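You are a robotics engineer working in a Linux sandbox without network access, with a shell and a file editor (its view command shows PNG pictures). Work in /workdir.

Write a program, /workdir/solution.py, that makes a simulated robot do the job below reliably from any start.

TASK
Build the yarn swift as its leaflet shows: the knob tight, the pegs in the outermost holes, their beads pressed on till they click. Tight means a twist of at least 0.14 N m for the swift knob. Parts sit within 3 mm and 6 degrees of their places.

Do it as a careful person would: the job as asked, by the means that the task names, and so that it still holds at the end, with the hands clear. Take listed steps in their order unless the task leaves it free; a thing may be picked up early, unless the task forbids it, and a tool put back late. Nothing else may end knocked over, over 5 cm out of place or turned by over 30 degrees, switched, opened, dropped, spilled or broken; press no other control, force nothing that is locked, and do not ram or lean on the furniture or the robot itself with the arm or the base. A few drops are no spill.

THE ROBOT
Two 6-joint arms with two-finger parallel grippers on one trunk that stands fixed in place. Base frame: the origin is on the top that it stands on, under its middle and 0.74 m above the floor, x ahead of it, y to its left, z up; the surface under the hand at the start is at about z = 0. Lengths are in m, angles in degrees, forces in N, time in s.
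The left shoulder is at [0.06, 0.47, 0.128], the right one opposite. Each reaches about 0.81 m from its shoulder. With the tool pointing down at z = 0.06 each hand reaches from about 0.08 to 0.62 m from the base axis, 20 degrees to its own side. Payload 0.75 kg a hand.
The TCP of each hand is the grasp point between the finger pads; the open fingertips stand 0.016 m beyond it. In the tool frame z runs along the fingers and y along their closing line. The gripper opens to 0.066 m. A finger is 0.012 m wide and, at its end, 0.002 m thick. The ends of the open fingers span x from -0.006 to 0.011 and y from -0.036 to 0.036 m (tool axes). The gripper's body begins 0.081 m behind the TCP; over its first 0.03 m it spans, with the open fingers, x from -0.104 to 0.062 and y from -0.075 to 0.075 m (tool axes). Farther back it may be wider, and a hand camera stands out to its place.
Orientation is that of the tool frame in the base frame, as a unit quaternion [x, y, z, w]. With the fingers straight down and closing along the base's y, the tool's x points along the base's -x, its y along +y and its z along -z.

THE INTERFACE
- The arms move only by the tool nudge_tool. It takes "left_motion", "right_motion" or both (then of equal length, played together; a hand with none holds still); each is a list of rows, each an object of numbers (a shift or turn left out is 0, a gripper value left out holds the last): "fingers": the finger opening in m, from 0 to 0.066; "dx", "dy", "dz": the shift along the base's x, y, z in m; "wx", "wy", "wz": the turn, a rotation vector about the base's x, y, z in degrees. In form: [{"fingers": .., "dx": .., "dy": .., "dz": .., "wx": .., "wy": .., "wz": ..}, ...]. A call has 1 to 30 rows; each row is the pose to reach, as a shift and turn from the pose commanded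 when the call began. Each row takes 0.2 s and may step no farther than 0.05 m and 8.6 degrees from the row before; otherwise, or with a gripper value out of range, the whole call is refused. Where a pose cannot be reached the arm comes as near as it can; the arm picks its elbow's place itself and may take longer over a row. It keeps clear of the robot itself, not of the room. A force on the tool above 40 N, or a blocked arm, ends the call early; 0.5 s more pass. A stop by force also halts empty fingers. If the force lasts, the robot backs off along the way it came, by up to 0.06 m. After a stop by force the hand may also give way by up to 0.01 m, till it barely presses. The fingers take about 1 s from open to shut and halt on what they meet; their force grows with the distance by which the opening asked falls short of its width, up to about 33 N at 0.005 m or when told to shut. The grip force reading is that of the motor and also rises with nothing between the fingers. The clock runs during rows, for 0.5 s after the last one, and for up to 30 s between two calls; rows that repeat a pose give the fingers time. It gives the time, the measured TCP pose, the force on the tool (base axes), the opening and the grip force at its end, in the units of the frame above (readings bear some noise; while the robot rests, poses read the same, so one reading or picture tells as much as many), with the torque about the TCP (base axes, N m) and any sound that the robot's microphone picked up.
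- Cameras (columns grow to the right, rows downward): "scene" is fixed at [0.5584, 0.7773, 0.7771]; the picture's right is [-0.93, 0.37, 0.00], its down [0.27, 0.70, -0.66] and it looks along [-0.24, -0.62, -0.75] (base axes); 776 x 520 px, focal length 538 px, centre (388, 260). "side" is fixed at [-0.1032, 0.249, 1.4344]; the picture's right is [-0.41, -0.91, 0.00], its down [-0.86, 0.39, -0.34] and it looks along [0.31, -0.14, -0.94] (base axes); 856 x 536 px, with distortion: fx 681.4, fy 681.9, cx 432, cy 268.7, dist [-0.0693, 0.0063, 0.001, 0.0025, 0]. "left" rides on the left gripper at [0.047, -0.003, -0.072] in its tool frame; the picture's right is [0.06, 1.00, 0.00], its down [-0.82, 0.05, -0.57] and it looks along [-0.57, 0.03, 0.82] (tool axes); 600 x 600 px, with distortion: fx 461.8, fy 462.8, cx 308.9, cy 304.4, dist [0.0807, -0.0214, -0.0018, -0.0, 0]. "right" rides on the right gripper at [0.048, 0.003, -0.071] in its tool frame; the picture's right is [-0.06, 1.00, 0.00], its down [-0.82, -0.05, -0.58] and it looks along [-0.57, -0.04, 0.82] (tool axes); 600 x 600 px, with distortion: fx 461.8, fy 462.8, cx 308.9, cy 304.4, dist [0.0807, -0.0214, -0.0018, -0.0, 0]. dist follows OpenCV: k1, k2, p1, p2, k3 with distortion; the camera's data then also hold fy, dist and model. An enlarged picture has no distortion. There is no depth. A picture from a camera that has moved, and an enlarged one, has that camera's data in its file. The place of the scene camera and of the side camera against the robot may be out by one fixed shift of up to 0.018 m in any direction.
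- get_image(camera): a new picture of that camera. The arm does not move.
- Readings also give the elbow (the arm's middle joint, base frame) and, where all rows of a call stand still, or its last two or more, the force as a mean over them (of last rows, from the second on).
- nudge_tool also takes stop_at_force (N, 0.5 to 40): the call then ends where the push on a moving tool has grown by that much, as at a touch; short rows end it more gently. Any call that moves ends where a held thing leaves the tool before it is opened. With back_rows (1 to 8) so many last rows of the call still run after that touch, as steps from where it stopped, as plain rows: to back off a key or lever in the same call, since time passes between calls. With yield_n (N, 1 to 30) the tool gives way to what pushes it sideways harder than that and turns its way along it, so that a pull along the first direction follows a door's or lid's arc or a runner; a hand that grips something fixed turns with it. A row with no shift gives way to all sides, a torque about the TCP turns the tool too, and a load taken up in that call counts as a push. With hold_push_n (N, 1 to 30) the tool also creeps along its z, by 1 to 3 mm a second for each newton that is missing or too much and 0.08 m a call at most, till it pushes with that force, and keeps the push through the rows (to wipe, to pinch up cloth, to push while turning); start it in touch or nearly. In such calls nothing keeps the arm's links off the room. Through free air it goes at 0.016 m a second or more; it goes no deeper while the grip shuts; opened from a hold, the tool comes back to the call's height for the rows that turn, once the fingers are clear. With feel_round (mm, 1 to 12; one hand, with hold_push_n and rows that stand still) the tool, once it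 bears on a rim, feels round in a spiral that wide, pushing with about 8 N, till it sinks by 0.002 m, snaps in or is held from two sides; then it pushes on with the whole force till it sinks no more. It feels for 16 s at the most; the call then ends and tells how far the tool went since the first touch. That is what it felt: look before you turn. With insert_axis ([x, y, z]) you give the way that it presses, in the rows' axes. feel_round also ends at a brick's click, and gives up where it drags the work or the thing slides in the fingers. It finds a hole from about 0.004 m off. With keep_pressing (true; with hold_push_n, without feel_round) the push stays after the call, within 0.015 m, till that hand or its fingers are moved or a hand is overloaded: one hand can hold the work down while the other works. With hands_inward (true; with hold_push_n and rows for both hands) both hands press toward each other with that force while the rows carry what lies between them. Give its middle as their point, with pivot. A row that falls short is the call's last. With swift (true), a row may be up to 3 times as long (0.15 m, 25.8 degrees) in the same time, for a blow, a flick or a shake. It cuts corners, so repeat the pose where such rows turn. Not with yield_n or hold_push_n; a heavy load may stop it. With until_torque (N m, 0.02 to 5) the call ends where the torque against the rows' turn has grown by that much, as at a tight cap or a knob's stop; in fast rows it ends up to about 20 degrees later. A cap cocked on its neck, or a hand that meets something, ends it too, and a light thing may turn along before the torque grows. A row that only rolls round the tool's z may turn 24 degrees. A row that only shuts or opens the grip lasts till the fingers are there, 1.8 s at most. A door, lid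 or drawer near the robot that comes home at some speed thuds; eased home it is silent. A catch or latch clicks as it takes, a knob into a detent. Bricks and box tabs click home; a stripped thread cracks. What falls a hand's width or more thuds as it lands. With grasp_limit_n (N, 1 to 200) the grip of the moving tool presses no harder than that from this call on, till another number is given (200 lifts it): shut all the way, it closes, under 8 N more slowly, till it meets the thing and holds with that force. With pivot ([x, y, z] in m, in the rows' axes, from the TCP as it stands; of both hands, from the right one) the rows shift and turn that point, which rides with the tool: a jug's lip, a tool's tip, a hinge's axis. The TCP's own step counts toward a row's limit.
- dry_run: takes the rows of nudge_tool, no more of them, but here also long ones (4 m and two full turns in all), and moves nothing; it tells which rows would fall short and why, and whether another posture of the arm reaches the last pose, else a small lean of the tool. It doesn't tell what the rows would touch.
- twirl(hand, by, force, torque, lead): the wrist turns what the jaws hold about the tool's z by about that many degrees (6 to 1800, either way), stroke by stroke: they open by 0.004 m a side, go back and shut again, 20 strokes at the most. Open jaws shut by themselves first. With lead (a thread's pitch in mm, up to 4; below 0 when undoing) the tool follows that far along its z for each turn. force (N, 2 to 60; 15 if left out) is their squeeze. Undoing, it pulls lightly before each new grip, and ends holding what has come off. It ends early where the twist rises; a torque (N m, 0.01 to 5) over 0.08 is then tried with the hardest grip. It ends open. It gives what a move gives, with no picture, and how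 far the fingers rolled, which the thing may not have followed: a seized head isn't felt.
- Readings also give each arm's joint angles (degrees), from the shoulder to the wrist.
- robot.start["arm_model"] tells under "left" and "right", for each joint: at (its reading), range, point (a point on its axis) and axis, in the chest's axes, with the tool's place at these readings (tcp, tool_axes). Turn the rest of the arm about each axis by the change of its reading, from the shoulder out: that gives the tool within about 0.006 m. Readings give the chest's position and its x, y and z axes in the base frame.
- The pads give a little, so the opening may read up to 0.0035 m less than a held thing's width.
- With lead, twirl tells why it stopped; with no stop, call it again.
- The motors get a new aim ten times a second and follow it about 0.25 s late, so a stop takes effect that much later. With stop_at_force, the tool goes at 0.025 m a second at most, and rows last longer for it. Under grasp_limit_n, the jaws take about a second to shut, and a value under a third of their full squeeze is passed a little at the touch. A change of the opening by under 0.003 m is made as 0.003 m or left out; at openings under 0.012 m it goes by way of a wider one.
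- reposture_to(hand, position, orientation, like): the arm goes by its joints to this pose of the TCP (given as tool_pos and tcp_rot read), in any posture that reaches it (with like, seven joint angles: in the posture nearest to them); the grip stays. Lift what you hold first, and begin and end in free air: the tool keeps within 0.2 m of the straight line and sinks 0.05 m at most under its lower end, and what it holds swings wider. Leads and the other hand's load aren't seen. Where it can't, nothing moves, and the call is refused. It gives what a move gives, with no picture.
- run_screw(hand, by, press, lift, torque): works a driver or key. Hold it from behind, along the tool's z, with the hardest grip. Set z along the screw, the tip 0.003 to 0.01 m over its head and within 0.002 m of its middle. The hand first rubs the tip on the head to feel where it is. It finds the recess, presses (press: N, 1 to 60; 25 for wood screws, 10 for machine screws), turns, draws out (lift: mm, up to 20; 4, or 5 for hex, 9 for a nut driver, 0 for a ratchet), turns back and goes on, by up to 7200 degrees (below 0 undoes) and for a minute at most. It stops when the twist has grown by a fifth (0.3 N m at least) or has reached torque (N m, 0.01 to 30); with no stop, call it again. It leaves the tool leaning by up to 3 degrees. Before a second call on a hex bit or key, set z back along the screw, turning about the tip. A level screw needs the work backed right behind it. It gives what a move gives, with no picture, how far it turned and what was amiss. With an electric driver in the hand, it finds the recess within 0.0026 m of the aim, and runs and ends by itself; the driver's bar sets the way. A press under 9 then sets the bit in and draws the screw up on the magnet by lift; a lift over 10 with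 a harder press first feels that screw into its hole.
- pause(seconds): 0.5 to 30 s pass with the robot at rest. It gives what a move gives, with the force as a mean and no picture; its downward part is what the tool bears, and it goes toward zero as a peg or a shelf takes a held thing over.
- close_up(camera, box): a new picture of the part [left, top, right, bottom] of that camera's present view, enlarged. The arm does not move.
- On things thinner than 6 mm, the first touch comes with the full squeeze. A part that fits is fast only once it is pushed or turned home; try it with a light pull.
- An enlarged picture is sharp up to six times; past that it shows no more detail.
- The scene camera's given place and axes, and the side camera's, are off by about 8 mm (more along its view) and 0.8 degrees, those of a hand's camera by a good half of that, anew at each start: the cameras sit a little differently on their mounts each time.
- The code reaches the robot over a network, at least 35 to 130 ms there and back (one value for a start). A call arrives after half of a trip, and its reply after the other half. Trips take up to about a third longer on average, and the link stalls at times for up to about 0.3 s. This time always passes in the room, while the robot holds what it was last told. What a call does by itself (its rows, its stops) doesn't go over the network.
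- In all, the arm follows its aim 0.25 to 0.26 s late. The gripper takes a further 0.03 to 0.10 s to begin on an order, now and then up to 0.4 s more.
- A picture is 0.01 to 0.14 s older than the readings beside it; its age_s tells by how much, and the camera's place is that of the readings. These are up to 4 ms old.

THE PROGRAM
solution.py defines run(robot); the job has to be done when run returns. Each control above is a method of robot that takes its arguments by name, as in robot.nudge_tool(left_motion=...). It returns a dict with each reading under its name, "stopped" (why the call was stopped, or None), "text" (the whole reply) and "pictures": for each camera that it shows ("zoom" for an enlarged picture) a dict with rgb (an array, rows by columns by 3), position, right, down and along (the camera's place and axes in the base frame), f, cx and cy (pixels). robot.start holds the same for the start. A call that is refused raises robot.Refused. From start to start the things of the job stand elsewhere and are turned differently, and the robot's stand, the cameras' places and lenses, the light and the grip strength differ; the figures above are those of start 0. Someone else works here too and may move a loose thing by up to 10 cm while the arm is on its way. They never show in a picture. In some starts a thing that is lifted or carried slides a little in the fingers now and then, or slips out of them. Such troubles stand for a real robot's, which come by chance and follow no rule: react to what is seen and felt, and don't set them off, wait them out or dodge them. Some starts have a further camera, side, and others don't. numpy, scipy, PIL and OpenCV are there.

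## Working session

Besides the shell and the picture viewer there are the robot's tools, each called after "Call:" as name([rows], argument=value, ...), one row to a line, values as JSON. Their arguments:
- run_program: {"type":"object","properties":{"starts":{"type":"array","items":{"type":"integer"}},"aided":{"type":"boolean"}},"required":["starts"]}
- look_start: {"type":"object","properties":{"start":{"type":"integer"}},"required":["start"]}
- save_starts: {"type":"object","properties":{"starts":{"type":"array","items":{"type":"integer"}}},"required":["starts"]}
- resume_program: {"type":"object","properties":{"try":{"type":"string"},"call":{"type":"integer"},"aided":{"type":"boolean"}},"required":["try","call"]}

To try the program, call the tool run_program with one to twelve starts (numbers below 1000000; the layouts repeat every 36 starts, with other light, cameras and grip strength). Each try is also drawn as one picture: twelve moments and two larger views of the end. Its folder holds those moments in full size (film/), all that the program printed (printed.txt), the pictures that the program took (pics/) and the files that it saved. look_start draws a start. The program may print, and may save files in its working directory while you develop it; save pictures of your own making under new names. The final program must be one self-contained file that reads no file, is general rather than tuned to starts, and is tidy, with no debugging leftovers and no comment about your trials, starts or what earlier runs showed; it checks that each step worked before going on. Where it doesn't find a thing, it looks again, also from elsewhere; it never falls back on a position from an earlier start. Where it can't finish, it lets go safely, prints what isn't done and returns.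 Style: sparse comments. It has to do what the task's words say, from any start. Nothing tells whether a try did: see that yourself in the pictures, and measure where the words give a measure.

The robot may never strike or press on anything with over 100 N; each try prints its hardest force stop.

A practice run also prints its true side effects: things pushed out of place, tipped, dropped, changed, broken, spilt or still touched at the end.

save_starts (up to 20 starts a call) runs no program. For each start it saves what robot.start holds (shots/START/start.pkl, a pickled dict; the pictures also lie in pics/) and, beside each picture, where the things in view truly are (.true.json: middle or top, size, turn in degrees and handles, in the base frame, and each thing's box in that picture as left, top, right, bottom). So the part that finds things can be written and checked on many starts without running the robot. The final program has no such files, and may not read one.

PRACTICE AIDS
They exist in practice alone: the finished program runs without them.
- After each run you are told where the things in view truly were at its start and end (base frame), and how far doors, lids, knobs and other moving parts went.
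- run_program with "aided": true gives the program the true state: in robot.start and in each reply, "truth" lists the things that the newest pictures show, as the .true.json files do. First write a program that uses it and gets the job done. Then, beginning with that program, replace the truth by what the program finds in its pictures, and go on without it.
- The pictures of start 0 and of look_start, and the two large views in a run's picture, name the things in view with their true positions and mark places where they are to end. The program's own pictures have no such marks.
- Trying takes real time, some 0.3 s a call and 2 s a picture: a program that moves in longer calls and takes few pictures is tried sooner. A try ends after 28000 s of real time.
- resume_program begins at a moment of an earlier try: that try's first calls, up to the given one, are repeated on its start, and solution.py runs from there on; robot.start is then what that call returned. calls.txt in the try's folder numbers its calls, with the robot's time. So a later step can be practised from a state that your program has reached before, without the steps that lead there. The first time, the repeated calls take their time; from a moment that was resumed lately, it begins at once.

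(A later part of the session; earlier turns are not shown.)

```bash
cd /workdir; cat src/d_find.py
```

```text
class Table:
    """The table from above: where it is bare, and where the leaflets and the wall stand."""
    CELL = .005

    def __init__(self, views):
        self.cells = np.moveaxis(np.mgrid[-.1:.8:self.CELL, -.7:.7:self.CELL, 0:1][..., 0], 0, -1)
        bare, white, count = np.zeros((3, *self.cells.shape[:2]))
        for view in views:
            u = view.project(self.cells)
            seen = view.at(view.free, u) & (norm(self.cells - view.p) < 3 * view.p[2])
            bare = np.maximum(bare, seen * view.share('table', u))
            white, count = white + seen * view.share('white', u), count + seen
        bare = cv2.morphologyEx(np.uint8(bare > .6), cv2.MORPH_OPEN, np.ones((3, 3)))
        paper = cv2.blur((white / np.maximum(count, 1) > .3) * 1., (7, 7)) > .3
        paper = np.uint8(paper & (bare == 0) & (self.cells[..., 0] > .33))
        paper = cv2.morphologyEx(paper, cv2.MORPH_OPEN, np.ones((7, 15)))
        self.depth = np.cumsum(np.maximum.accumulate(paper), axis=0) * self.CELL
        _, labels, stats, _ = cv2.connectedComponentsWithStats(bare & (self.depth == 0))
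        top = cv2.findNonZero(np.uint8(labels == 1 + stats[1:, 4].argmax()))
        self.top = cv2.fillConvexPoly(np.zeros_like(bare), cv2.convexHull(top), 1) & (self.depth < .012)
        self.room = cv2.distanceTransform(self.top, cv2.DIST_L2, 5) * self.CELL
        self.bare = bare > 0

    def at(self, image, X):
        i = np.rint((X - self.cells[0, 0])[..., :2] / self.CELL).astype(int)
        i = np.clip(i, 0, np.array(image.shape) - 1)
        return image[i[..., 0], i[..., 1]]

    def balls(self, parts):
        """The leaning leaflets, and whatever else covers the table apart from these parts."""
        depth, cells = self.depth[::2, ::4], self.cells[::2, ::4]
        slope = (depth > 0) & (depth < .2)
        leaflets = np.c_[cells[slope][:, :2] + [.008, 0], depth[slope] * 1.37 - .006, np.full(slope.sum(), .01)]
        covered = (self.top > 0) & ~self.bare & (self.depth == 0)
        for part in parts:
            half = part.R[:, 0] * (part.shape.radius - .014) * part.is_bar
            reach = .028 if part.is_bar else part.shape.radius + .014
            covered &= (segment_distance(self.cells, part.p - half, part.p + half) > reach) | (part.kind == 'peg')
        covered = cv2.erode(np.uint8(covered), np.ones((3, 3)))
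        cells = self.cells[::2, ::2][cv2.dilate(covered, np.ones((2, 2)))[::2, ::2] > 0]
        return np.vstack([leaflets, np.c_[cells + .013 * UP, np.full(len(cells), .007)]])


def merit(views, part, others=(), lean=None):
    """Fits a part, on the table unless a lean is allowed; tells from 0 to 1 how well its edges and colours agree."""
    views = [view for view in views if len(view.outline(part, others)[0]) >= 8]
    if not views:
        return 0
    if lean is None:
        swing = 3 * (part.is_bar or part.fallen() and part.kind != 'bead')
        edges = fit(views, [part], [.004, .004, 0, 0, 0, swing], others, part.middle(), reaches=(6, 4, 3, 2)[not swing:])
    else:
        edges = fit(views, [part], [.005] * 3 + [lean] * 3, others, part.middle(), reaches=(12, 9, 6, 4, 3, 2))
    colours = sorted(view.match(part, np.zeros((1, 3)), others)[0] for view in views)
    return edges * max(np.mean(colours[len(colours) // 2:]), 0)


def peaks(places, scores, floor, apart):
    out = []
    for i in np.argsort(-scores):
        if scores[i] < floor:
            break
        if all(norm(places[i] - places[j]) > apart for j in out):
            out.append(i)
    return out


def round_places(views, models, table):
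    """Likely places of a part that rests as one of these models does at the origin."""
    model, cells = models[0], np.mgrid[-.1:.75:.0025, -.7:.7:.0025, 0:1].reshape(3, -1).T
    cells = cells[table.at(table.room, cells) > 0]
    inner = cells + UP * (.012 if model.kind == 'foot' else model.middle()[2] * 1.2)
    total = np.zeros((len(models), len(cells)))
    for view in views:
        coloured = cv2.dilate(view.classes[..., CLASSES.index(model.shape.colour)], np.ones((9, 9))) * view.free
        likely = np.flatnonzero((view.at(coloured, view.project(inner)) > 150) & (norm(cells - view.p) < .7))
        tiles = np.floor(cells[likely] / .08) @ [100, 1, 0]
        for tile in np.unique(tiles):
            members = likely[tiles == tile]
            middle = cells[members].mean(0)
            total[:, members] += np.maximum([view.match(m.moved(middle), cells[members] - middle) for m in models], 0) ** 2
    return [models[total[:, i].argmax()].moved(cells[i]) for i in peaks(cells, total.max(0), .2, .02)[:12]]


def bar_places(views, kind, table, fallen):
    shape, X = SHAPES[kind], table.cells + UP * Bar.height
    colours, total = 0, 1e-3
    for view in views:
        u = view.project(X)
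        weight = view.at(view.free, u) * view.p[2] ** 4 / norm(X - view.p) ** 6
        colours, total = colours + weight * [view.share(shape.band, u), view.share('wood', u)], total + weight
    band, wood = np.float32(colours / total * table.top)
    around, scores, yaws = grid(.171, table.CELL).reshape(69, 69, 3).transpose(1, 0, 2), [], np.arange(0, 180, 2)
    for yaw in yaws:
        x, y, _ = np.moveaxis(abs(around @ rot_z(yaw)), -1, 0)
        on, banded = (x < shape.radius) & (y < shape.width / 2), (x > Bar.BAND[0]) & (x < Bar.BAND[1])
        scores.append(np.prod([cv2.filter2D(image, -1, np.float32(mask / mask.sum()))
                               for image, mask in ((band, on & banded), (wood, on & ~banded))], axis=0).ravel())
    cells, scores = table.cells.reshape(-1, 3), np.array(scores)
    places = [Part(kind, cells[i], rot_z(yaws[scores[:, i].argmax()])) for i in peaks(cells, scores.max(0), .08, .05)[:3]]
    places = [roll for place in places for roll in (place.rolls() if fallen else [place])]
    for place in places:
        fit(views, [place], [.005, .005, 0, 0, 0, 3], reaches=(10, 7))
    return places


def blobs(views, colour, table, known):
    """Points in space at which the views agree on a colour that no known part accounts for."""
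    cells, votes = table.cells[:, :, None] + np.arange(.005, .2, .01)[:, None] * UP, 0
    for view in views:
        fresh = np.uint8(view.free)
        for ball in (ball for part in known if part.shape.colour in colour for ball in part.balls()):
            radius = (ball[3] + .003) * view.f[0] / norm(ball[:3] - view.p)
            cv2.circle(fresh, np.clip(view.project(ball[:3]), -5000, 5000).astype(int).tolist(), int(radius), 0, -1)
        votes = votes + view.at(fresh * (view.classes[..., CLASSES.index(colour)] / 255 - .5), view.project(cells))
    labels = ndimage.label((votes > .6) & (table.room[..., None] > 0))[0]
    weights = np.bincount(labels.ravel(), votes.ravel() * (labels.ravel() > 0))
    return [np.average(cells[labels == k], 0, votes[labels == k] ** 3) for k in np.argsort(-weights)[:4] if weights[k] > 3]


def places_aloft(views, kind, table, known, hints):
    """Likely places of a part that leans against other things or lies on them."""
    model = Part(kind, np.zeros(3)).lay(0, 0, 0)
    if model.is_bar:
        groups = [((a + b) / 2, [turn(roll * unit(b - a)) @ align(heading(0), unit(b - a)) for roll in range(0, 360, 15)])
                  for a, b in combinations(blobs(views, model.shape.band, table, known), 2) if abs(norm(b - a) - .115) < .025]
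    else:
        tilts = range(0, {'bead': 1, 'peg': 181, 'knob': 181}.get(kind, 91), 15)
        turns = [rot_z(toward) @ rot_y(tilt) for tilt in tilts
                 for toward in np.linspace(0, 360, int(1 + 18 * heading(tilt)[1]), endpoint=False)]
        spots = [hint.middle() + .006 * UP for hint in hints] + blobs(views, model.shape.colour, table, known)
        groups = [(spot, turns) for spot in spots]
    places = []
    for spot, turns in groups:
        guesses = [copy(model).shift(model.middle(), np.r_[spot - model.middle(), turn_of(R)]) for R in turns]
        places += likeliest(views[-3:], guesses, grid(.012, .004, np.eye(3)), 6 + 6 * model.is_bar, known)
    for place in places:
        place.hold = BAR_ON_EDGE if place.is_bar and abs(place.R[2, 1]) > abs(place.R[2, 2]) else place.hold
        place.score = merit(views, place, known, 6 * (kind != 'bead')) - .08
    level = [copy(place).face(UP) for place in sorted(places, key=lambda place: -place.score)[:2] if not place.is_bar]
    for place in level:
        place.score = merit(views, place, known, 0) - .03
    return places + level


def detect(views, wanted, table, known=(), fallen=False):
    """Finds the wanted number of each kind of part on the table, apart from the known ones."""
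    places = []
    for kind in sorted(set(wanted) | ({'bead', 'collar'} if {'bead', 'collar'} & set(wanted) else set())):
        model = Part(kind, .009 * UP * (kind == 'peg'))
        places += bar_places(views, kind, table, fallen) if model.is_bar else round_places(views, [model], table)
        if fallen and kind in wanted and kind not in ('foot', 'bead') and not model.is_bar:
            places += round_places(views, [copy(model).lay(0, toward, 90) for toward in range(0, 180, 10)], table)
    for place in places:
        place.score = merit(views, place, known)
        if fallen and place.kind == 'peg':
            # The table's edge looks like a lying peg, and a standing one hardly shows against its holder.
            place.score += -.3 * (table.at(table.room, place.middle()) < .012) if place.fallen() else .1
    taken = []
    for place in sorted(places, key=lambda place: -place.score):
        if place.score > .18 and all(norm((place.middle() - other.middle())[:2]) > .015 or other.p[2] > .03
                                     for other in [*known, *taken]):
            taken.append(place)
    return [place for kind, count in wanted.items() for place in [t for t in taken if t.kind == kind][:count]]


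def find_bore(views, part, others):
    """The direction of the dark bore of the knob or of a bead; None if the views do not show a bead's."""
    is_bead = part.kind == 'bead'
    ways = unit(np.random.default_rng(0).normal(size=(4000, 3))) if is_bead else np.array([-part.R[:, 2], part.R[:, 2]])
    across = unit(np.cross(ways, [.3, .9, .1]))
    around = np.array([np.cos(a) * across + np.sin(a) * np.cross(ways, across) for a in np.arange(12) * np.pi / 6])
    scores = np.zeros(len(ways))
    for view in views:
        seen = copy(part)
        if fit([view], [seen], [.004, .004, .004, 0, 0, 0], others, reaches=(6, 4, 3, 2)) < .5 * part.shape.plain:
            continue
        centres = seen.middle() + ways * part.shape.height / 2
        light = np.log(cv2.GaussianBlur(view.rgb.max(2), (0, 0), 1) + 10.)
        inner, outer = (view.at(light, view.project(X)) for X in (centres + .0028 * around, centres + .006 * around))
        facing = (unit(view.p - centres) * ways).sum(1)
        darkness = np.percentile(outer, 25, axis=0) - np.percentile(inner, 75, axis=0)
        scores += (np.maximum(darkness, 0) - .15) * (facing > .35) * view.sees(centres)
    trace('bore', part, score=scores.max(), way=ways[scores.argmax()] / 1000)
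    if not is_bead:
        return ways[scores.argmax()]
    weights = np.maximum(scores - .7 * scores.max(), 0) * (ways @ ways[scores.argmax()] > .9)
    return unit(weights @ ways) if scores.max() > .2 else None


def end_for_end(part):
    return copy(part).face(-part.R[:, 2])


def relocate(views, parts, reach, others=(), step=.0015):
    """Shifts parts that stand on the table to where their colours fit best."""
    shifts = grid(reach, step)
    scores = sum(view.match(part, shifts, [*parts, *others]) for view in views for part in parts)
    best = shifts[np.argmax(scores - .1 * norm(shifts) / reach)]
    for part in parts:
        part.p = part.p + best


def likeliest(views, guesses, shifts, count, others=()):
    """The few guesses whose colours fit best, each moved by its best shift."""
    scores = np.array([sum(view.match(guess, shifts, others) for view in views) - 2 * norm(shifts) for guess in guesses])
    return [guesses[i].moved(shifts[scores[i].argmax()]) for i in np.argsort(-scores.max(1))[:count]]


def fit_load(view, part):
    """Fits the part that the camera's own hand holds, however it has slid; returns the share of its outline met."""
    view, (p, R), shape = view.between_fingers(), view.arm.pose(), part.shape
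    pads, long = p + R[:, 2] * part.hold.bite, part.is_bar or shape.height > .04
    usual = len(view.outline(part)[0]) + 1

    def held(guess):
        middle = guess.world(UP * np.clip(guess.local(pads)[2], 0, shape.height))
        ahead, across, along = (middle - pads) @ R
        return abs(across) < .005 and abs(ahead - .002) < shape.radius + .002 and -.012 < along < .008

    def refine(guess, lean, reaches):
        guess, lean = copy(guess), lean * (part.kind != 'bead')
        fit([view], [guess], [.003, .001 + lean / 3000, .003, lean, lean, part.is_bar], (), pads, R, reaches)
        met = fit([view], [guess], [.002, .001, .002, long, 2 * long, part.is_bar], (), pads, R, (4, 3, 2, 2))
        shown = min(len(view.outline(guess)[0]) / usual, 1)
        return met * shown * held(guess) - .08 * (lean > 0 and not long), guess

    slid, = likeliest([view], [part], grid(.008, .001, R.T[::2]), 1)
    fits = [refine(part, 0, ()), refine(slid, 0, (12, 8, 5)), refine(slid, 3, (14, 9, 6, 4))]
    fits += [refine(guess, 3, (25, 18, 12, 8, 5)) for guess in (part, slid) if long]
    if max(met for met, _ in fits) < shape.plain + .1 * long:
        guesses = [part.moved(depth * R[:, 2]).shift(pads, np.r_[0, 0, 0, angles])
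                   for angles in grid(30 * (part.kind != 'bead'), 7.5, R.T[:2]) for depth in np.arange(-.01, shape.height, .01)]
        guesses = likeliest([view], [part, *filter(held, guesses)], grid(.007, .003, R.T), 16)
        fits += [(met - .05, guess) for met, guess in (refine(guess, 6, (25, 18, 12, 8, 5)) for guess in guesses)]
    met, best = max(fits, key=lambda entry: entry[0])
    part.p, part.R = best.p, best.R
    return met
```

```bash
cd /workdir; sed -n 1,520p src/f_job.py
```

```text
SPINDLE_TOP, SPINDLE_STEP, TENON, PIN = .1177, .106, .011, .008
SWEEP, GRIP_ON_ARM, PLAY = .165, .06, 2.7
MEETING = np.array([.27, 0, .3])
# How far above their seats some parts are let go.
LET_GO = {'column': .013, 'orange arm': .0105}


def on_top(peg):
    return Part('bead', peg.world((peg.shape.height - PIN) * UP), peg.R)


class Job(Scene):
    # Bearing from the shoulder, distance, height and pitch of the hand for the views over the table.
    OVERVIEWS = (10, .16, .3, 0), (68, .16, .3, 0), (86, .28, .3, -8), (55, .27, .32, -15), (22, .3, .3, -8)
    FOOT_VIEWS = (-60, -10, .3), (0, -35, .36), (60, -20, .26), (110, 10, .3), (0, 5, .26)

    def __init__(self, robot):
        self.link = Link(robot)
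        super().__init__([Arm(self.link, 'right'), Arm(self.link, 'left')])
        self.foot, self.pegs, self.beads, self.clicked = None, {}, {}, set()

    def find(self, kind, parts=None):
        return [part for part in (self.loose if parts is None else parts) if part.kind == kind]

    def cross(self):
        return [part for part in self.swift if part.is_bar or part.kind in ('peg', 'bead')]

    def look(self, arm, screened=True):
        other = self.other(arm)
        p, R = other.pose()
        screens = [np.array(np.meshgrid(*zip(*box))).reshape(3, -1).T @ R.T + p for box in zip(*hand_boxes(other.gap()))]
        arm.carry()
        return View(arm, self.link.call('get_image', camera=arm.name)['pictures'][arm.name], screens if screened else ())

    def look_at(self, arm, X, *wishes):
        self.travel(arm, self.viewpoint(arm, X, *wishes), OPEN)
        return self.look(arm)

    def overviews(self, arm, turned=0):
        views = []
        for angle, distance, height, pitch in self.OVERVIEWS:
            angle = (angle + turned) * arm.side
            p = arm.shoulder * FLAT + distance * heading(angle) + height * UP
            self.travel(arm, arm.solve(p, tool_axes(angle, pitch)), OPEN)
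            views.append(self.look(arm))
        return views

    def survey(self):
        """Calibrates both arms on the foot, then maps the table and finds the parts."""
        views, sightings, waiting = [], [], []
        for turned, arm in product((0, -20, 15), self.arms):
            if turned and not waiting:
                break
            views += self.overviews(arm, turned)
            sightings += [(view, spot_foot(view)) for view in views[-len(self.OVERVIEWS):]]
            waiting += [] if turned else [arm]
            while waiting and any(foot for _, foot in sightings):
                arm = waiting.pop()
                for wishes in self.FOOT_VIEWS:
                    middle = np.median([foot.p for _, foot in sightings if foot], axis=0) * FLAT
                    views.append(self.look_at(arm, middle, *wishes))
                    sightings.append((views[-1], spot_foot(views[-1])))
        if waiting:
            raise Failed('the foot was not found')
        self.foot = calibrate_roughly(self.arms, [(view, foot) for view, foot in sightings if foot])
        calibrate(self.arms, views, [self.foot], (5, 3, 2))
        self.table = Table(views)
        self.swift, self.loose = [self.foot], detect(views, KIT, self.table, [self.foot])
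        calibrate(self.arms, views, self.swift + self.loose, (4, 3, 2, 2))
        self.fixed = np.vstack([self.POLE, self.table.balls(self.swift + self.loose)])
        for arm in self.arms:
            arm.table_colour = np.median([view.table for view in views if view.arm is arm], axis=0)
        for kind, count in KIT.items():
            for _ in range(count - len(self.find(kind))):
                missing = Part(kind, np.mean([part.p for part in self.find(kind) or self.swift], axis=0))
                self.search(missing)
                self.loose.append(missing)
        for peg in self.find('peg'):
            self.confirm(self.look_at(self.lookouts(peg.p)[0], peg.middle(), 0, -10), peg)

    def confirm(self, view, part):
        """Whether the view shows the part about where it was; updates its place."""
        others, guesses = [other for other in self.loose + self.swift if other is not part], [copy(part)]
        if part.kind == 'peg' and not part.fallen():
            guesses = [part.moved(shift) for shift in grid(.0105, .0035)]
            scores = [fit([view], [guess], [.002, .002, 0, 0, 0, 0], others, reaches=(9, 6, 4, 3, 2)) - .2 for guess in guesses]
        else:
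            relocate([view], guesses, .009, others)
            if part.kind == 'peg':
                guesses.append(end_for_end(guesses[0]))
            scores = [merit([view], guess, others) - .03 * k for k, guess in enumerate(guesses)]
        best = guesses[np.argmax(scores)]
        trace('confirm', best, score=max(scores), both=np.array(scores[:2]) / 1000)
        if max(scores) >= .3:
            part.p, part.R = best.p, best.R
        return max(scores) >= .3

    def lookouts(self, X):
        arms = [arm for arm in self.arms if arm is not self.helper and arm.load is None]
        return sorted(arms, key=lambda arm: abs(norm((arm.shoulder - X) * FLAT) - .3))

    def vantages(self, spot):
        """Ever more views: of a spot from three sides, of the whole table, and of each part of it."""
        arms = self.lookouts(spot)
        for aside, pitch in (0, 0), (70, -20), (-70, -20):
            yield [self.look_at(arms[0], spot, aside, pitch, .38)]
        for arm in arms:
            yield self.overviews(arm)
        for x in .3, .1, .5:
            spots = np.array([(x, y, 0) for y in (-.3, -.1, .1, .3)])
            yield [self.look_at(self.lookouts(X)[0], X, aside, -10, .38) for X in spots for aside in (-75, 75)]

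    def search(self, part):
        """Finds a part that is not where it was, standing or fallen."""
        known, views = [other for other in self.loose + self.swift * (part is not self.foot) if other is not part], []
        for more in self.vantages(part.middle() * FLAT + .03 * UP):
            views = (views + more)[-8:]
            if part.lost and len(views) < 3:
                continue
            places = detect(views, {part.kind: 1}, self.table, known, True)
            if part.lost:
                places += places_aloft(views, part.kind, self.table, known, places)
            found = max(places, key=lambda place: place.score, default=None)
            trace('found', found, scores=np.array([place.score for place in places]) / 10)
            if found and found.score > (.2 if part is self.foot else .4):
                if found.kind == 'peg' and found.fallen():
                    found = max(found, end_for_end(found), key=lambda guess: merit(views, guess, known))
                part.unsure |= part.kind in ('bead', 'knob') and (part.lost or part.fallen() or found.fallen())
                part.p, part.R, part.shape, part.hold, part.lost = found.p, found.R, found.shape, found.hold, False
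                return
        raise Failed(f'the {part.kind} was not found')

    def examine(self, part):
        """Looks all round a bead or the knob for its bore, to learn which way up it lies."""
        arm, spot = self.lookouts(part.p)[0], part.middle()
        views = [self.look_at(arm, spot, aside, -20, .18) for aside in (-110, 0, 110)]
        bore = find_bore(views, part, [other for other in self.loose + self.swift if other is not part])
        part.unsure = bore is None
        part.face(UP if part.unsure else -bore)

    def show(self, arm):
        """Shows the held bead to the other hand's camera, to learn how it has rolled."""
        bead, other = arm.load, self.other(arm)
        R, S = tool_axes(90 * arm.side, -70), tool_axes(90 * other.side, -70)
        self.travel(arm, arm.solve(MEETING - R @ arm.middle(), R))
        self.travel(other, other.solve(MEETING - S @ (other.mount[0] + .2 * SIGHT), S), OPEN)
        self.check_load(self.look(arm))
        view = self.look(other, False)
        bore = find_bore([view], likeliest([view], [bead], grid(.024, .002, view.R.T[:2]), 1)[0], [])
        bead.unsure = bore is None
        if bore is not None:
            arm.take(bead.face(-bore))
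        trace('load', bead, arm=arm, unsure=bead.unsure, lean=180 - tilt_of(arm.load_axes))
        self.park(other)
        self.park(arm)

    def hand_over(self, giver):
        """Passes a bar that lay the wrong way up to the other hand, which takes it from its top side."""
        bar, taker, hold = giver.load, self.other(giver), HOLDS[giver.load.kind]
        ways = [tool_axes(90 * taker.side, -90) @ rot_z(roll) @ tool_axes(0) @ giver.load_axes.T for roll in (90, -90)]
        R = max(ways, key=lambda R: giver.slack(giver.solve(MEETING - R @ giver.offset, R)) - 50 * R[2, 2])
        self.travel(giver, giver.solve(MEETING - R @ giver.offset, R))
        self.check_load(self.look(giver))
        pads, seen = np.array([.002, 0, hold.bite]), copy(bar)
        S = min(tool_axes(0), tool_axes(180), key=lambda S: abs(taker.solve(MEETING, bar.R @ S)[5]))

        def pose(back):
            return seen.world((hold.height + back) * UP) - seen.R @ S @ pads, seen.R @ S

        self.travel(taker, taker.solve(*pose(.1)), .056)
        for back in .07, .04:
            taker.move(*pose(back))
            view = self.look(taker, False)
            seen, = likeliest([view], [seen], grid(back / 4, .003, seen.R.T), 1)
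            met = fit([view], [seen], [.004, .004, .004, 2, 2, 2], (), seen.middle(), reaches=(14, 9, 6, 4, 3, 2))
            trace('confirm', seen, met=met, d=seen.p - bar.p, turned=tilt_between(seen.R, bar.R))
        if met > .4:
            taker.move(*pose(0))
            taker.reach(pads, seen.world(hold.height * UP), seen.R @ S, .002)
            trace('over', seen, arm=taker, miss=taker.point(pads) - seen.world(hold.height * UP))
        if met <= .4 or abs(taker.grip(0) - hold.width) > .005:
            taker.grip(.056)
            taker.back_off(.08)
            raise Failed(f'the {bar.kind} was not handed over')
        bar.p, bar.R, bar.hold, giver.load = seen.p, seen.R, hold, None
        taker.take(bar)
        giver.grip(.056)
        giver.back_off(.07)
        self.park(giver)
        self.check_load(self.look(taker))
        return taker

    def pick(self, part, make_plan):
        """Takes a part as planned; one that has fallen over or lies awkwardly is first set down anew."""
        for _ in range(7):
            plan = self.grab(part, make_plan)
            arm, upright = plan.arm, plan.arm.load_axes[2, 2] < -.5
            if plan.direct or part.kind == 'peg' and upright and arm in self.builders(part, self.foot.p):
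                return arm
            arm.rise(.03)
            if part.is_bar and not upright:
                return self.hand_over(arm)
            self.put_down(arm)
        raise Failed(f'the {part.kind} does not stand up')

    def plan_grab(self, part, make_plan):
        """The plan asked for, else any grip; where there is none, with less room and with the cross turned."""
        for cramped in range(4):
            part.cramped = cramped
            if cramped == 2:
                self.uncover(part)
            plan = not part.fallen() and make_plan() or not self.on_spindle(part) and self.plan_turn(part, self.lookouts(part.p))
            if plan and (plan.cost < 25 or cramped == 3):
                return plan
        raise Failed(f'the {part.kind} is out of reach')

    def grab(self, part, make_plan):
        """Grips a part, and plans anew whenever it turns out to lie elsewhere; returns the plan."""
        for tries in range(5):
            if part.unsure:
                self.examine(part)
            plan = self.plan_grab(part, make_plan)
            arm, planned = plan.arm, copy(part)
            self.travel(arm, arm.solve(plan.p + hover(plan.R) * UP, plan.R), opening_for(part))
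            if not self.confirm(self.look(arm), part):
                part.lost = tries > 1 and part is not self.foot
                self.search(part)
            elif norm(part.p - planned.p) < .005:
                break
        else:
            raise Failed(f'the {part.kind} keeps moving')
        R = part.R @ planned.R.T @ plan.R
        pads = plan.offset + plan.R.T @ planned.R[:, 2] * part.hold.height
        X = part.world(UP * part.hold.height)
        arm.move(X + .004 * UP - R @ pads, R)
        arm.settle(pads, X, .001)
        trace('over', part, arm=arm, miss=arm.point(pads) - X, plan=plan)
        if norm(arm.point(pads) - X) > .006:
            raise Failed(f'the hand does not get down to the {part.kind}')
        if not -.006 < arm.grip(0) - part.hold.width < .002:
            raise Failed(f'the {part.kind} was not gripped')
        arm.take(part)
        part.cramped = 0
        if part is not self.foot:
            self.check_load(self.look(arm), True)
        return plan

    def measure_load(self, view, fresh=False):
        """Measures how the load lies in the fingers now; tells whether it was seen."""
        arm, part = view.arm, view.arm.load
        if not arm.holds():
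            raise Failed(f'the {part.kind} has slipped out')
        was, met = arm.middle(), fit_load(view, part)
        trace('load', part, arm=arm, met=met, moved=(part.middle() - arm.point(was)) @ arm.pose()[1])
        if met < .7 * part.shape.plain:
            arm.carry()
            return False
        arm.take(part)
        # A bead that has slid may have rolled too.
        part.unsure |= part.kind == 'bead' and not fresh and (abs(arm.middle() - was) > [.003, .003, .0013]).any()
        return True

    def check_load(self, view, fresh=False):
        if not self.measure_load(view, fresh):
            raise Failed(f'the {view.arm.load.kind} is not seen in the fingers')

    def release(self, arm, rise):
        part = arm.load
        arm.grip(min(part.hold.width + .014, OPEN))
        arm.load = None
        arm.rise(rise)

    def upright(self, arm, axis=UP):
        """Tool axes, near the present ones, that set the load along an axis."""
        R = arm.pose()[1]
        return align(R @ arm.load_axes[:, 2], axis) @ R

    def put_down(self, arm, *spots):
        """Sets the load on the table, as upright as the hand can turn it."""
        part, leaning = arm.load, tilt_of(tool_axes(0) @ arm.load_axes)
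        tilts = {'bead': [0, *range(30, 181, 15)], 'peg': [90, 0]}.get(part.kind, [0, 90, 180])
        choices = ((self.resting(arm, spot, tilt), spot, tilt) for tilt in tilts if abs(tilt - leaning) < 56
                   for spot in chain(spots, self.spots_for(part, self.foot.p, [arm])))
        placing, spot, tilt = next((choice for choice in choices if choice[0].cost < 8), (NOWHERE, None, None))
        if placing is NOWHERE:
            raise Failed(f'no room to put the {part.kind} down')
        self.travel(arm, arm.solve(placing.p + .03 * UP, placing.R))
        self.measure_load(self.look(arm))
        goal = copy(part).lay(spot, bearing(part.R[:, 2]), tilt)
        R = self.upright(arm, goal.R[:, 2])
        X = spot + UP * max(goal.middle()[2], tips_below(arm.middle(), R) + .001)
        arm.move(X + .003 * UP - R @ arm.middle(), R)
        arm.settle(arm.middle(), X - .001 * UP, .003)
        arm.carry()
        trace('put', part, arm=arm, tilt=tilt, cost=placing.cost, miss=part.middle() - X, pitch=180 - tilt_of(R))
        part.lay(part.middle(), bearing(part.R[:, 2]), tilt)
        part.unsure |= part.kind == 'bead' and leaning > 25
        self.release(arm, hover(R))
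        if not self.confirm(self.look(arm), part):
            self.search(part)

    def choose_site(self):
        """Where the foot should stand: in reach of both hands, with room for the cross to turn."""
        start, sites = self.foot.p, self.foot.p + grid(.26, .01)
        small = [part for part in self.loose if not part.is_bar and part.kind != 'peg']
        first_peg = min(self.find('peg'), key=lambda peg: norm(peg.p - start))
        balls = self.obstacles(without=[first_peg, *small, *self.swift])
        balls = balls[norm(balls[:, :2] - start[:2]) < .5]
        low, high = balls[balls[:, 2] < .03], balls[abs(balls[:, 2] - .1) < .025 + balls[:, 3]]

        def way(X):
            return segment_distance(X * FLAT, start, sites[:, None])

        sliding = (way(low[:, :3]) - low[:, 3]).min(1) - .065
        turning = (cdist(sites[:, :2], high[:, :2]) - high[:, 3]).min(1) - SWEEP
        reach = {arm: norm((sites - arm.shoulder) * FLAT) for arm in self.arms}
        bars = np.mean([part.p for part in self.loose if part.is_bar], axis=0)
        helper = min(self.arms, key=lambda arm: norm(arm.shoulder - bars))
        cost = (2 * norm(sites - start) + .3 * (norm(sites - start) > 0)
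                + 1000 * np.maximum(min(sliding[len(sites) // 2], .012) - sliding, 0)
                + 300 * np.maximum(.014 - turning, 0) + 15 * np.maximum(.04 - turning, 0)
                + 200 * np.maximum(reach[helper] - .535, 0) + 200 * np.maximum(reach[self.other(helper)] - .61, 0)
                + 10 * np.maximum(np.maximum(*reach.values()) - .52, 0) + .5 * (np.maximum(*reach.values()) > .54)
                + .3 * (way(np.array([part.p for part in small])) < .095).sum(1)
                + .45 * (norm(sites - first_peg.p * FLAT) < SWEEP + .02))
        return sites[cost.argmin()]

    def builders(self, part, site):
        """The arms that may mount a part; pegs and beads need the other one to steady the cross."""
        near = [arm for arm in self.arms if norm((arm.shoulder - site) * FLAT) < .552]
        return near if part.kind == 'knob' else self.arms if part.kind in SEATS else [self.other(arm) for arm in near]

    def plan_mount(self, part, site, balls):
        if part.kind not in SEATS:
            # With the hand pitched far the other way, its camera would see a peg end on.
            pitches = (*range(0, -51, -10), 10) if part.kind == 'peg' else PITCHES
            return self.plan(part, balls, None, self.builders(part, site), pitches=pitches)
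        return self.plan(part, balls, site + SPINDLE_TOP * UP, self.builders(part, site),
                         (0, .022, SEATS[part.kind] - SPINDLE_TOP), [0] if part.kind == 'knob' else PITCHES)

    def handy(self, part, site, stand_in=None):
        """Whether a part is out of the foot's way and can be taken when its turn comes."""
        if norm(site - self.foot.p) > .005 and segment_distance(part.p, self.foot.p, site) < .075 + part.shape.radius:
            return False
        levels = {'column': [], 'ring': [], 'bead': np.arange(.09, .19, .016)}.get(part.kind, [.09])
        if len(levels) and norm(part.p - site) < SWEEP:
            return False
        if part.fallen():
            return False
        gone = [other for other in self.loose if list(KIT).index(other.kind) < list(KIT).index(part.kind)]
        balls = np.vstack([self.obstacles(without=[part, stand_in, *gone, *self.swift]), Part('foot', site).balls(),
                           *[ball_ring(site + z * UP, SWEEP - .005, .012) for z in levels]])
        plan = self.plan_mount(part, site, balls)
        return plan is not None and plan.cost < (4 if stand_in else 9)

    def free_spots(self, part, site):
        """Bare places on the table, off the foot's way, with the roomy ones near the part first."""
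        cells = self.table.cells[::4, ::4].reshape(-1, 3)
        cells = cells[self.table.at(self.table.room, cells) > .07]
        balls = self.obstacles(without=[part])
        balls = balls[balls[:, 2] < .1]
        room = (cdist(cells[:, :2], balls[:, :2]) - balls[:, 3]).min(1)
        reach = np.min([abs(norm((cells - arm.shoulder) * FLAT) - .35) for arm in self.builders(part, site)], axis=0)
        roomy = SWEEP if part.is_bar else .07 + .06 * part.fallen()
        cost = norm(cells - part.p) + 3 * np.maximum(reach - .12, 0) + 6 * np.maximum(roomy - room, 0)
        free = (room > .04) & (segment_distance(cells, self.foot.p, site) > .11)
        return cells[free][np.argsort(cost[free])]

    def spots_for(self, part, site, arms):
        """Handy spots to which one of these arms can bring a part, then those where the other hand can take over."""
        def within(arms, spot):
            return any(norm((spot - arm.shoulder) * FLAT) < (.55 if part.kind == 'knob' else .66) for arm in arms)

        def can_bring(spot):
            return arms[0].load is part or part.fallen() or self.plan(part, balls, spot, arms)

        balls, taker = self.obstacles(without=[part]), [self.other(arms[0])]
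        spots = [spot for spot in self.free_spots(part, site) if within(arms, spot)]
        outer = [spot for spot in spots if norm(spot - site) > SWEEP + .06 and within(self.builders(part, site), spot)]
        for spot in outer[:40]:
            if self.handy(Part(part.kind, spot, rot_z(bearing(part.R[:, 0]))), site, part) and can_bring(spot):
                yield spot
        for spot in [spot for spot in spots if len(arms) == 1 and within(taker, spot)][:40]:
            if can_bring(spot) and self.plan(Part(part.kind, spot), balls, None, taker):
                yield spot

    def clear_away(self, part, site):
        """Moves a part to a handy spot; tells whether there was a way to."""
        def plan(target, arms):
            return self.plan(part, self.obstacles(without=[part]), target, arms)

        reaching = [arm for arm in self.arms if part.fallen() or plan(None, [arm])]
        spot = next(self.spots_for(part, site, reaching), None) if reaching else None
        trace('away', part, spot=spot)
        if spot is not None:
            arm = self.pick(part, lambda: plan(spot, self.arms))
            arm.rise(.02)
            self.put_down(arm, spot)
        return spot is not None

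    def slide_foot(self, site):
        foot, was = self.foot, self.foot.p.copy()
        arm = self.pick(foot, lambda: self.plan(foot, self.obstacles(without=[foot]), site, rises=(0, .04, .09)))
        if norm(foot.p - was) < .01:
            arm.reach(arm.offset, site, arm.pose()[1], .004, FLAT)
            arm.relax()
            arm.carry()
            foot.p, foot.R = foot.p * FLAT, np.eye(3)
        self.release(arm, .095)
        if not self.confirm(self.look_at(arm, foot.p), foot):
            self.search(foot)

    def make_room(self):
        """Clears the place where the swift is to stand, and slides the foot there."""
        site = self.choose_site()
        movable = [part for part in self.loose if not part.is_bar and part.kind != 'peg']
        for _ in range(14):
            trace('site', self.foot, site=site)
            awkward = next((part for part in movable if not self.handy(part, site)), None)
            if awkward:
                if not self.clear_away(awkward, site):
                    movable.remove(awkward)
            elif norm(site - self.foot.p) > .005:
                self.slide_foot(site)
                site = self.choose_site()
                site = site if norm(site - self.foot.p) > .015 else self.foot.p
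            else:
                return

    def hub(self):
        return self.foot.p + (SEATS['teal arm'] + Bar.height / 2) * UP

    def cross_yaw(self):
        return bearing(self.find('teal arm', self.swift)[0].R[:, 0])

    def spin(self, parts, angle):
        for part in parts:
            part.shift(self.hub(), np.r_[0, 0, 0, 0, 0, angle])

    def track(self, view, shift=0, swing=0):
        """Updates where the swift stands and how its cross is turned and tipped; tells how well it fits."""
        cross, others = self.cross(), self.loose + self.swift
        post = [part for part in self.swift if part not in cross]
        if shift:
            relocate([view], post, shift, others)
        met = fit([view], post, [.0015, .0015, 0, 0, 0, 0], others)
        if cross:
            bars, was = [part for part in cross if part.is_bar], copy(cross[0])
            back = self.hub() - was.world(Bar.height / 2 * UP)
            for bar in bars:
                bar.p = bar.p + back
            angles, scores = np.arange(-swing, swing + .1, 1.5), []
            for angle in angles:
                self.spin(bars, angle)
                scores.append(sum(view.match(bar, np.zeros((1, 3)))[0] for bar in bars) - abs(angle) / 1000)
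                self.spin(bars, -angle)
            self.spin(bars, angles[np.argmax(scores)])
            met = fit([view], bars, [.0005, .0005, .0004, 1.5, 1.5, 2], others, self.hub(), reaches=(12, 8, 5, 3, 2))
            drift = (bars[0].world(Bar.height / 2 * UP) - self.hub()) * FLAT
            for part in post * int(met > .6 and norm(drift) > .003):
                part.p = part.p + drift
            excess = unit(np.cross(bars[0].R[:, 2], UP)) * max(tilt_of(bars[0].R) - PLAY - .5, 0)
            for bar in bars:
                bar.shift(self.hub(), np.r_[0, 0, 0, excess])
            for part in cross[len(bars):]:
                part.p, part.R = bars[0].world(was.local(part.p)), bars[0].R @ was.R.T @ part.R
        trace('track', self.foot, met=met, cross=cross, drift=drift if cross else 0)
        return met

    def sight(self, arm, needed=.5):
        """Measures the load and the swift in one picture."""
        view = self.look(arm)
        self.check_load(view)
        if self.track(view) < .7 and self.track(view, 0, 3) < needed and self.track(view, .012, 12) < needed:
            raise Failed('the swift is not where it was')
        return view

    def aim(self, arm, place, depth):
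        """Brings the load just over the mouth that lies depth above its place; returns that mouth and the tool axes."""
        X, R = place.world(depth * UP), self.upright(arm, place.R[:, 2])
        if place.kind == 'orange arm':
            R = rot_z(wrap(bearing(place.R[:, 0]) - bearing(R @ arm.load_axes[:, 0]), 180)) @ R
        arm.move(X + .006 * UP - R @ arm.offset, R, .007)
        arm.settle(arm.offset, X + .004 * UP, .0006, .002)
        trace('aim', arm.load, arm=arm, miss=arm.point(arm.offset) - X, X=X)
        return X, R

    def insert(self, arm, seat, depth, short, tries):
        """Feels the load into a mouth that lies depth above its seat, then slides it to that short of the seat."""
        load = arm.load
        for _ in range(4):
            self.sight(arm)
            if load.kind != 'peg' and (arm.slid() > .012 or tilt_of(load.R) > 14):
                break
            X, R = self.aim(arm, seat(), depth)
            entered = arm.rub(arm.offset, X, tries)
            trace('in' if entered else 'out', load, arm=arm, miss=arm.point(arm.offset) - X, x=R[:2, 0] / 100)
            if entered:
                self.lower(arm, seat().world(short * UP), R, tries)
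                self.sight(arm, .25)
                miss = seat().local(load.p) - short * UP
                trace('down', load, miss=miss)
                if max(norm(miss[:2]), miss[2]) < .0035:
                    return seat()
            arm.move(X + .026 * UP - R @ arm.offset, R, .007)
        raise Failed(f'the {load.kind} would not go on')

    def perch(self, arm, end):
        """Lets a bead down over its pin, without the rubbing that would roll it in the fingers."""
        bead = arm.load
        # The picture is least sure along the tool's x.
        for aside in 0, .001, -.001, 0, .0005, -.0005:
            tip = self.tip(end, self.sight(arm))
            if bead.unsure:
                break
            X, R = self.aim(arm, tip.moved(aside * arm.pose()[1][:, 0]), PIN)
            entered = arm.peck(arm.offset, X)
            trace('in' if entered else 'out', bead, arm=arm, miss=arm.point(arm.offset) - X, x=R[:2, 0] / 100)
            if entered:
```

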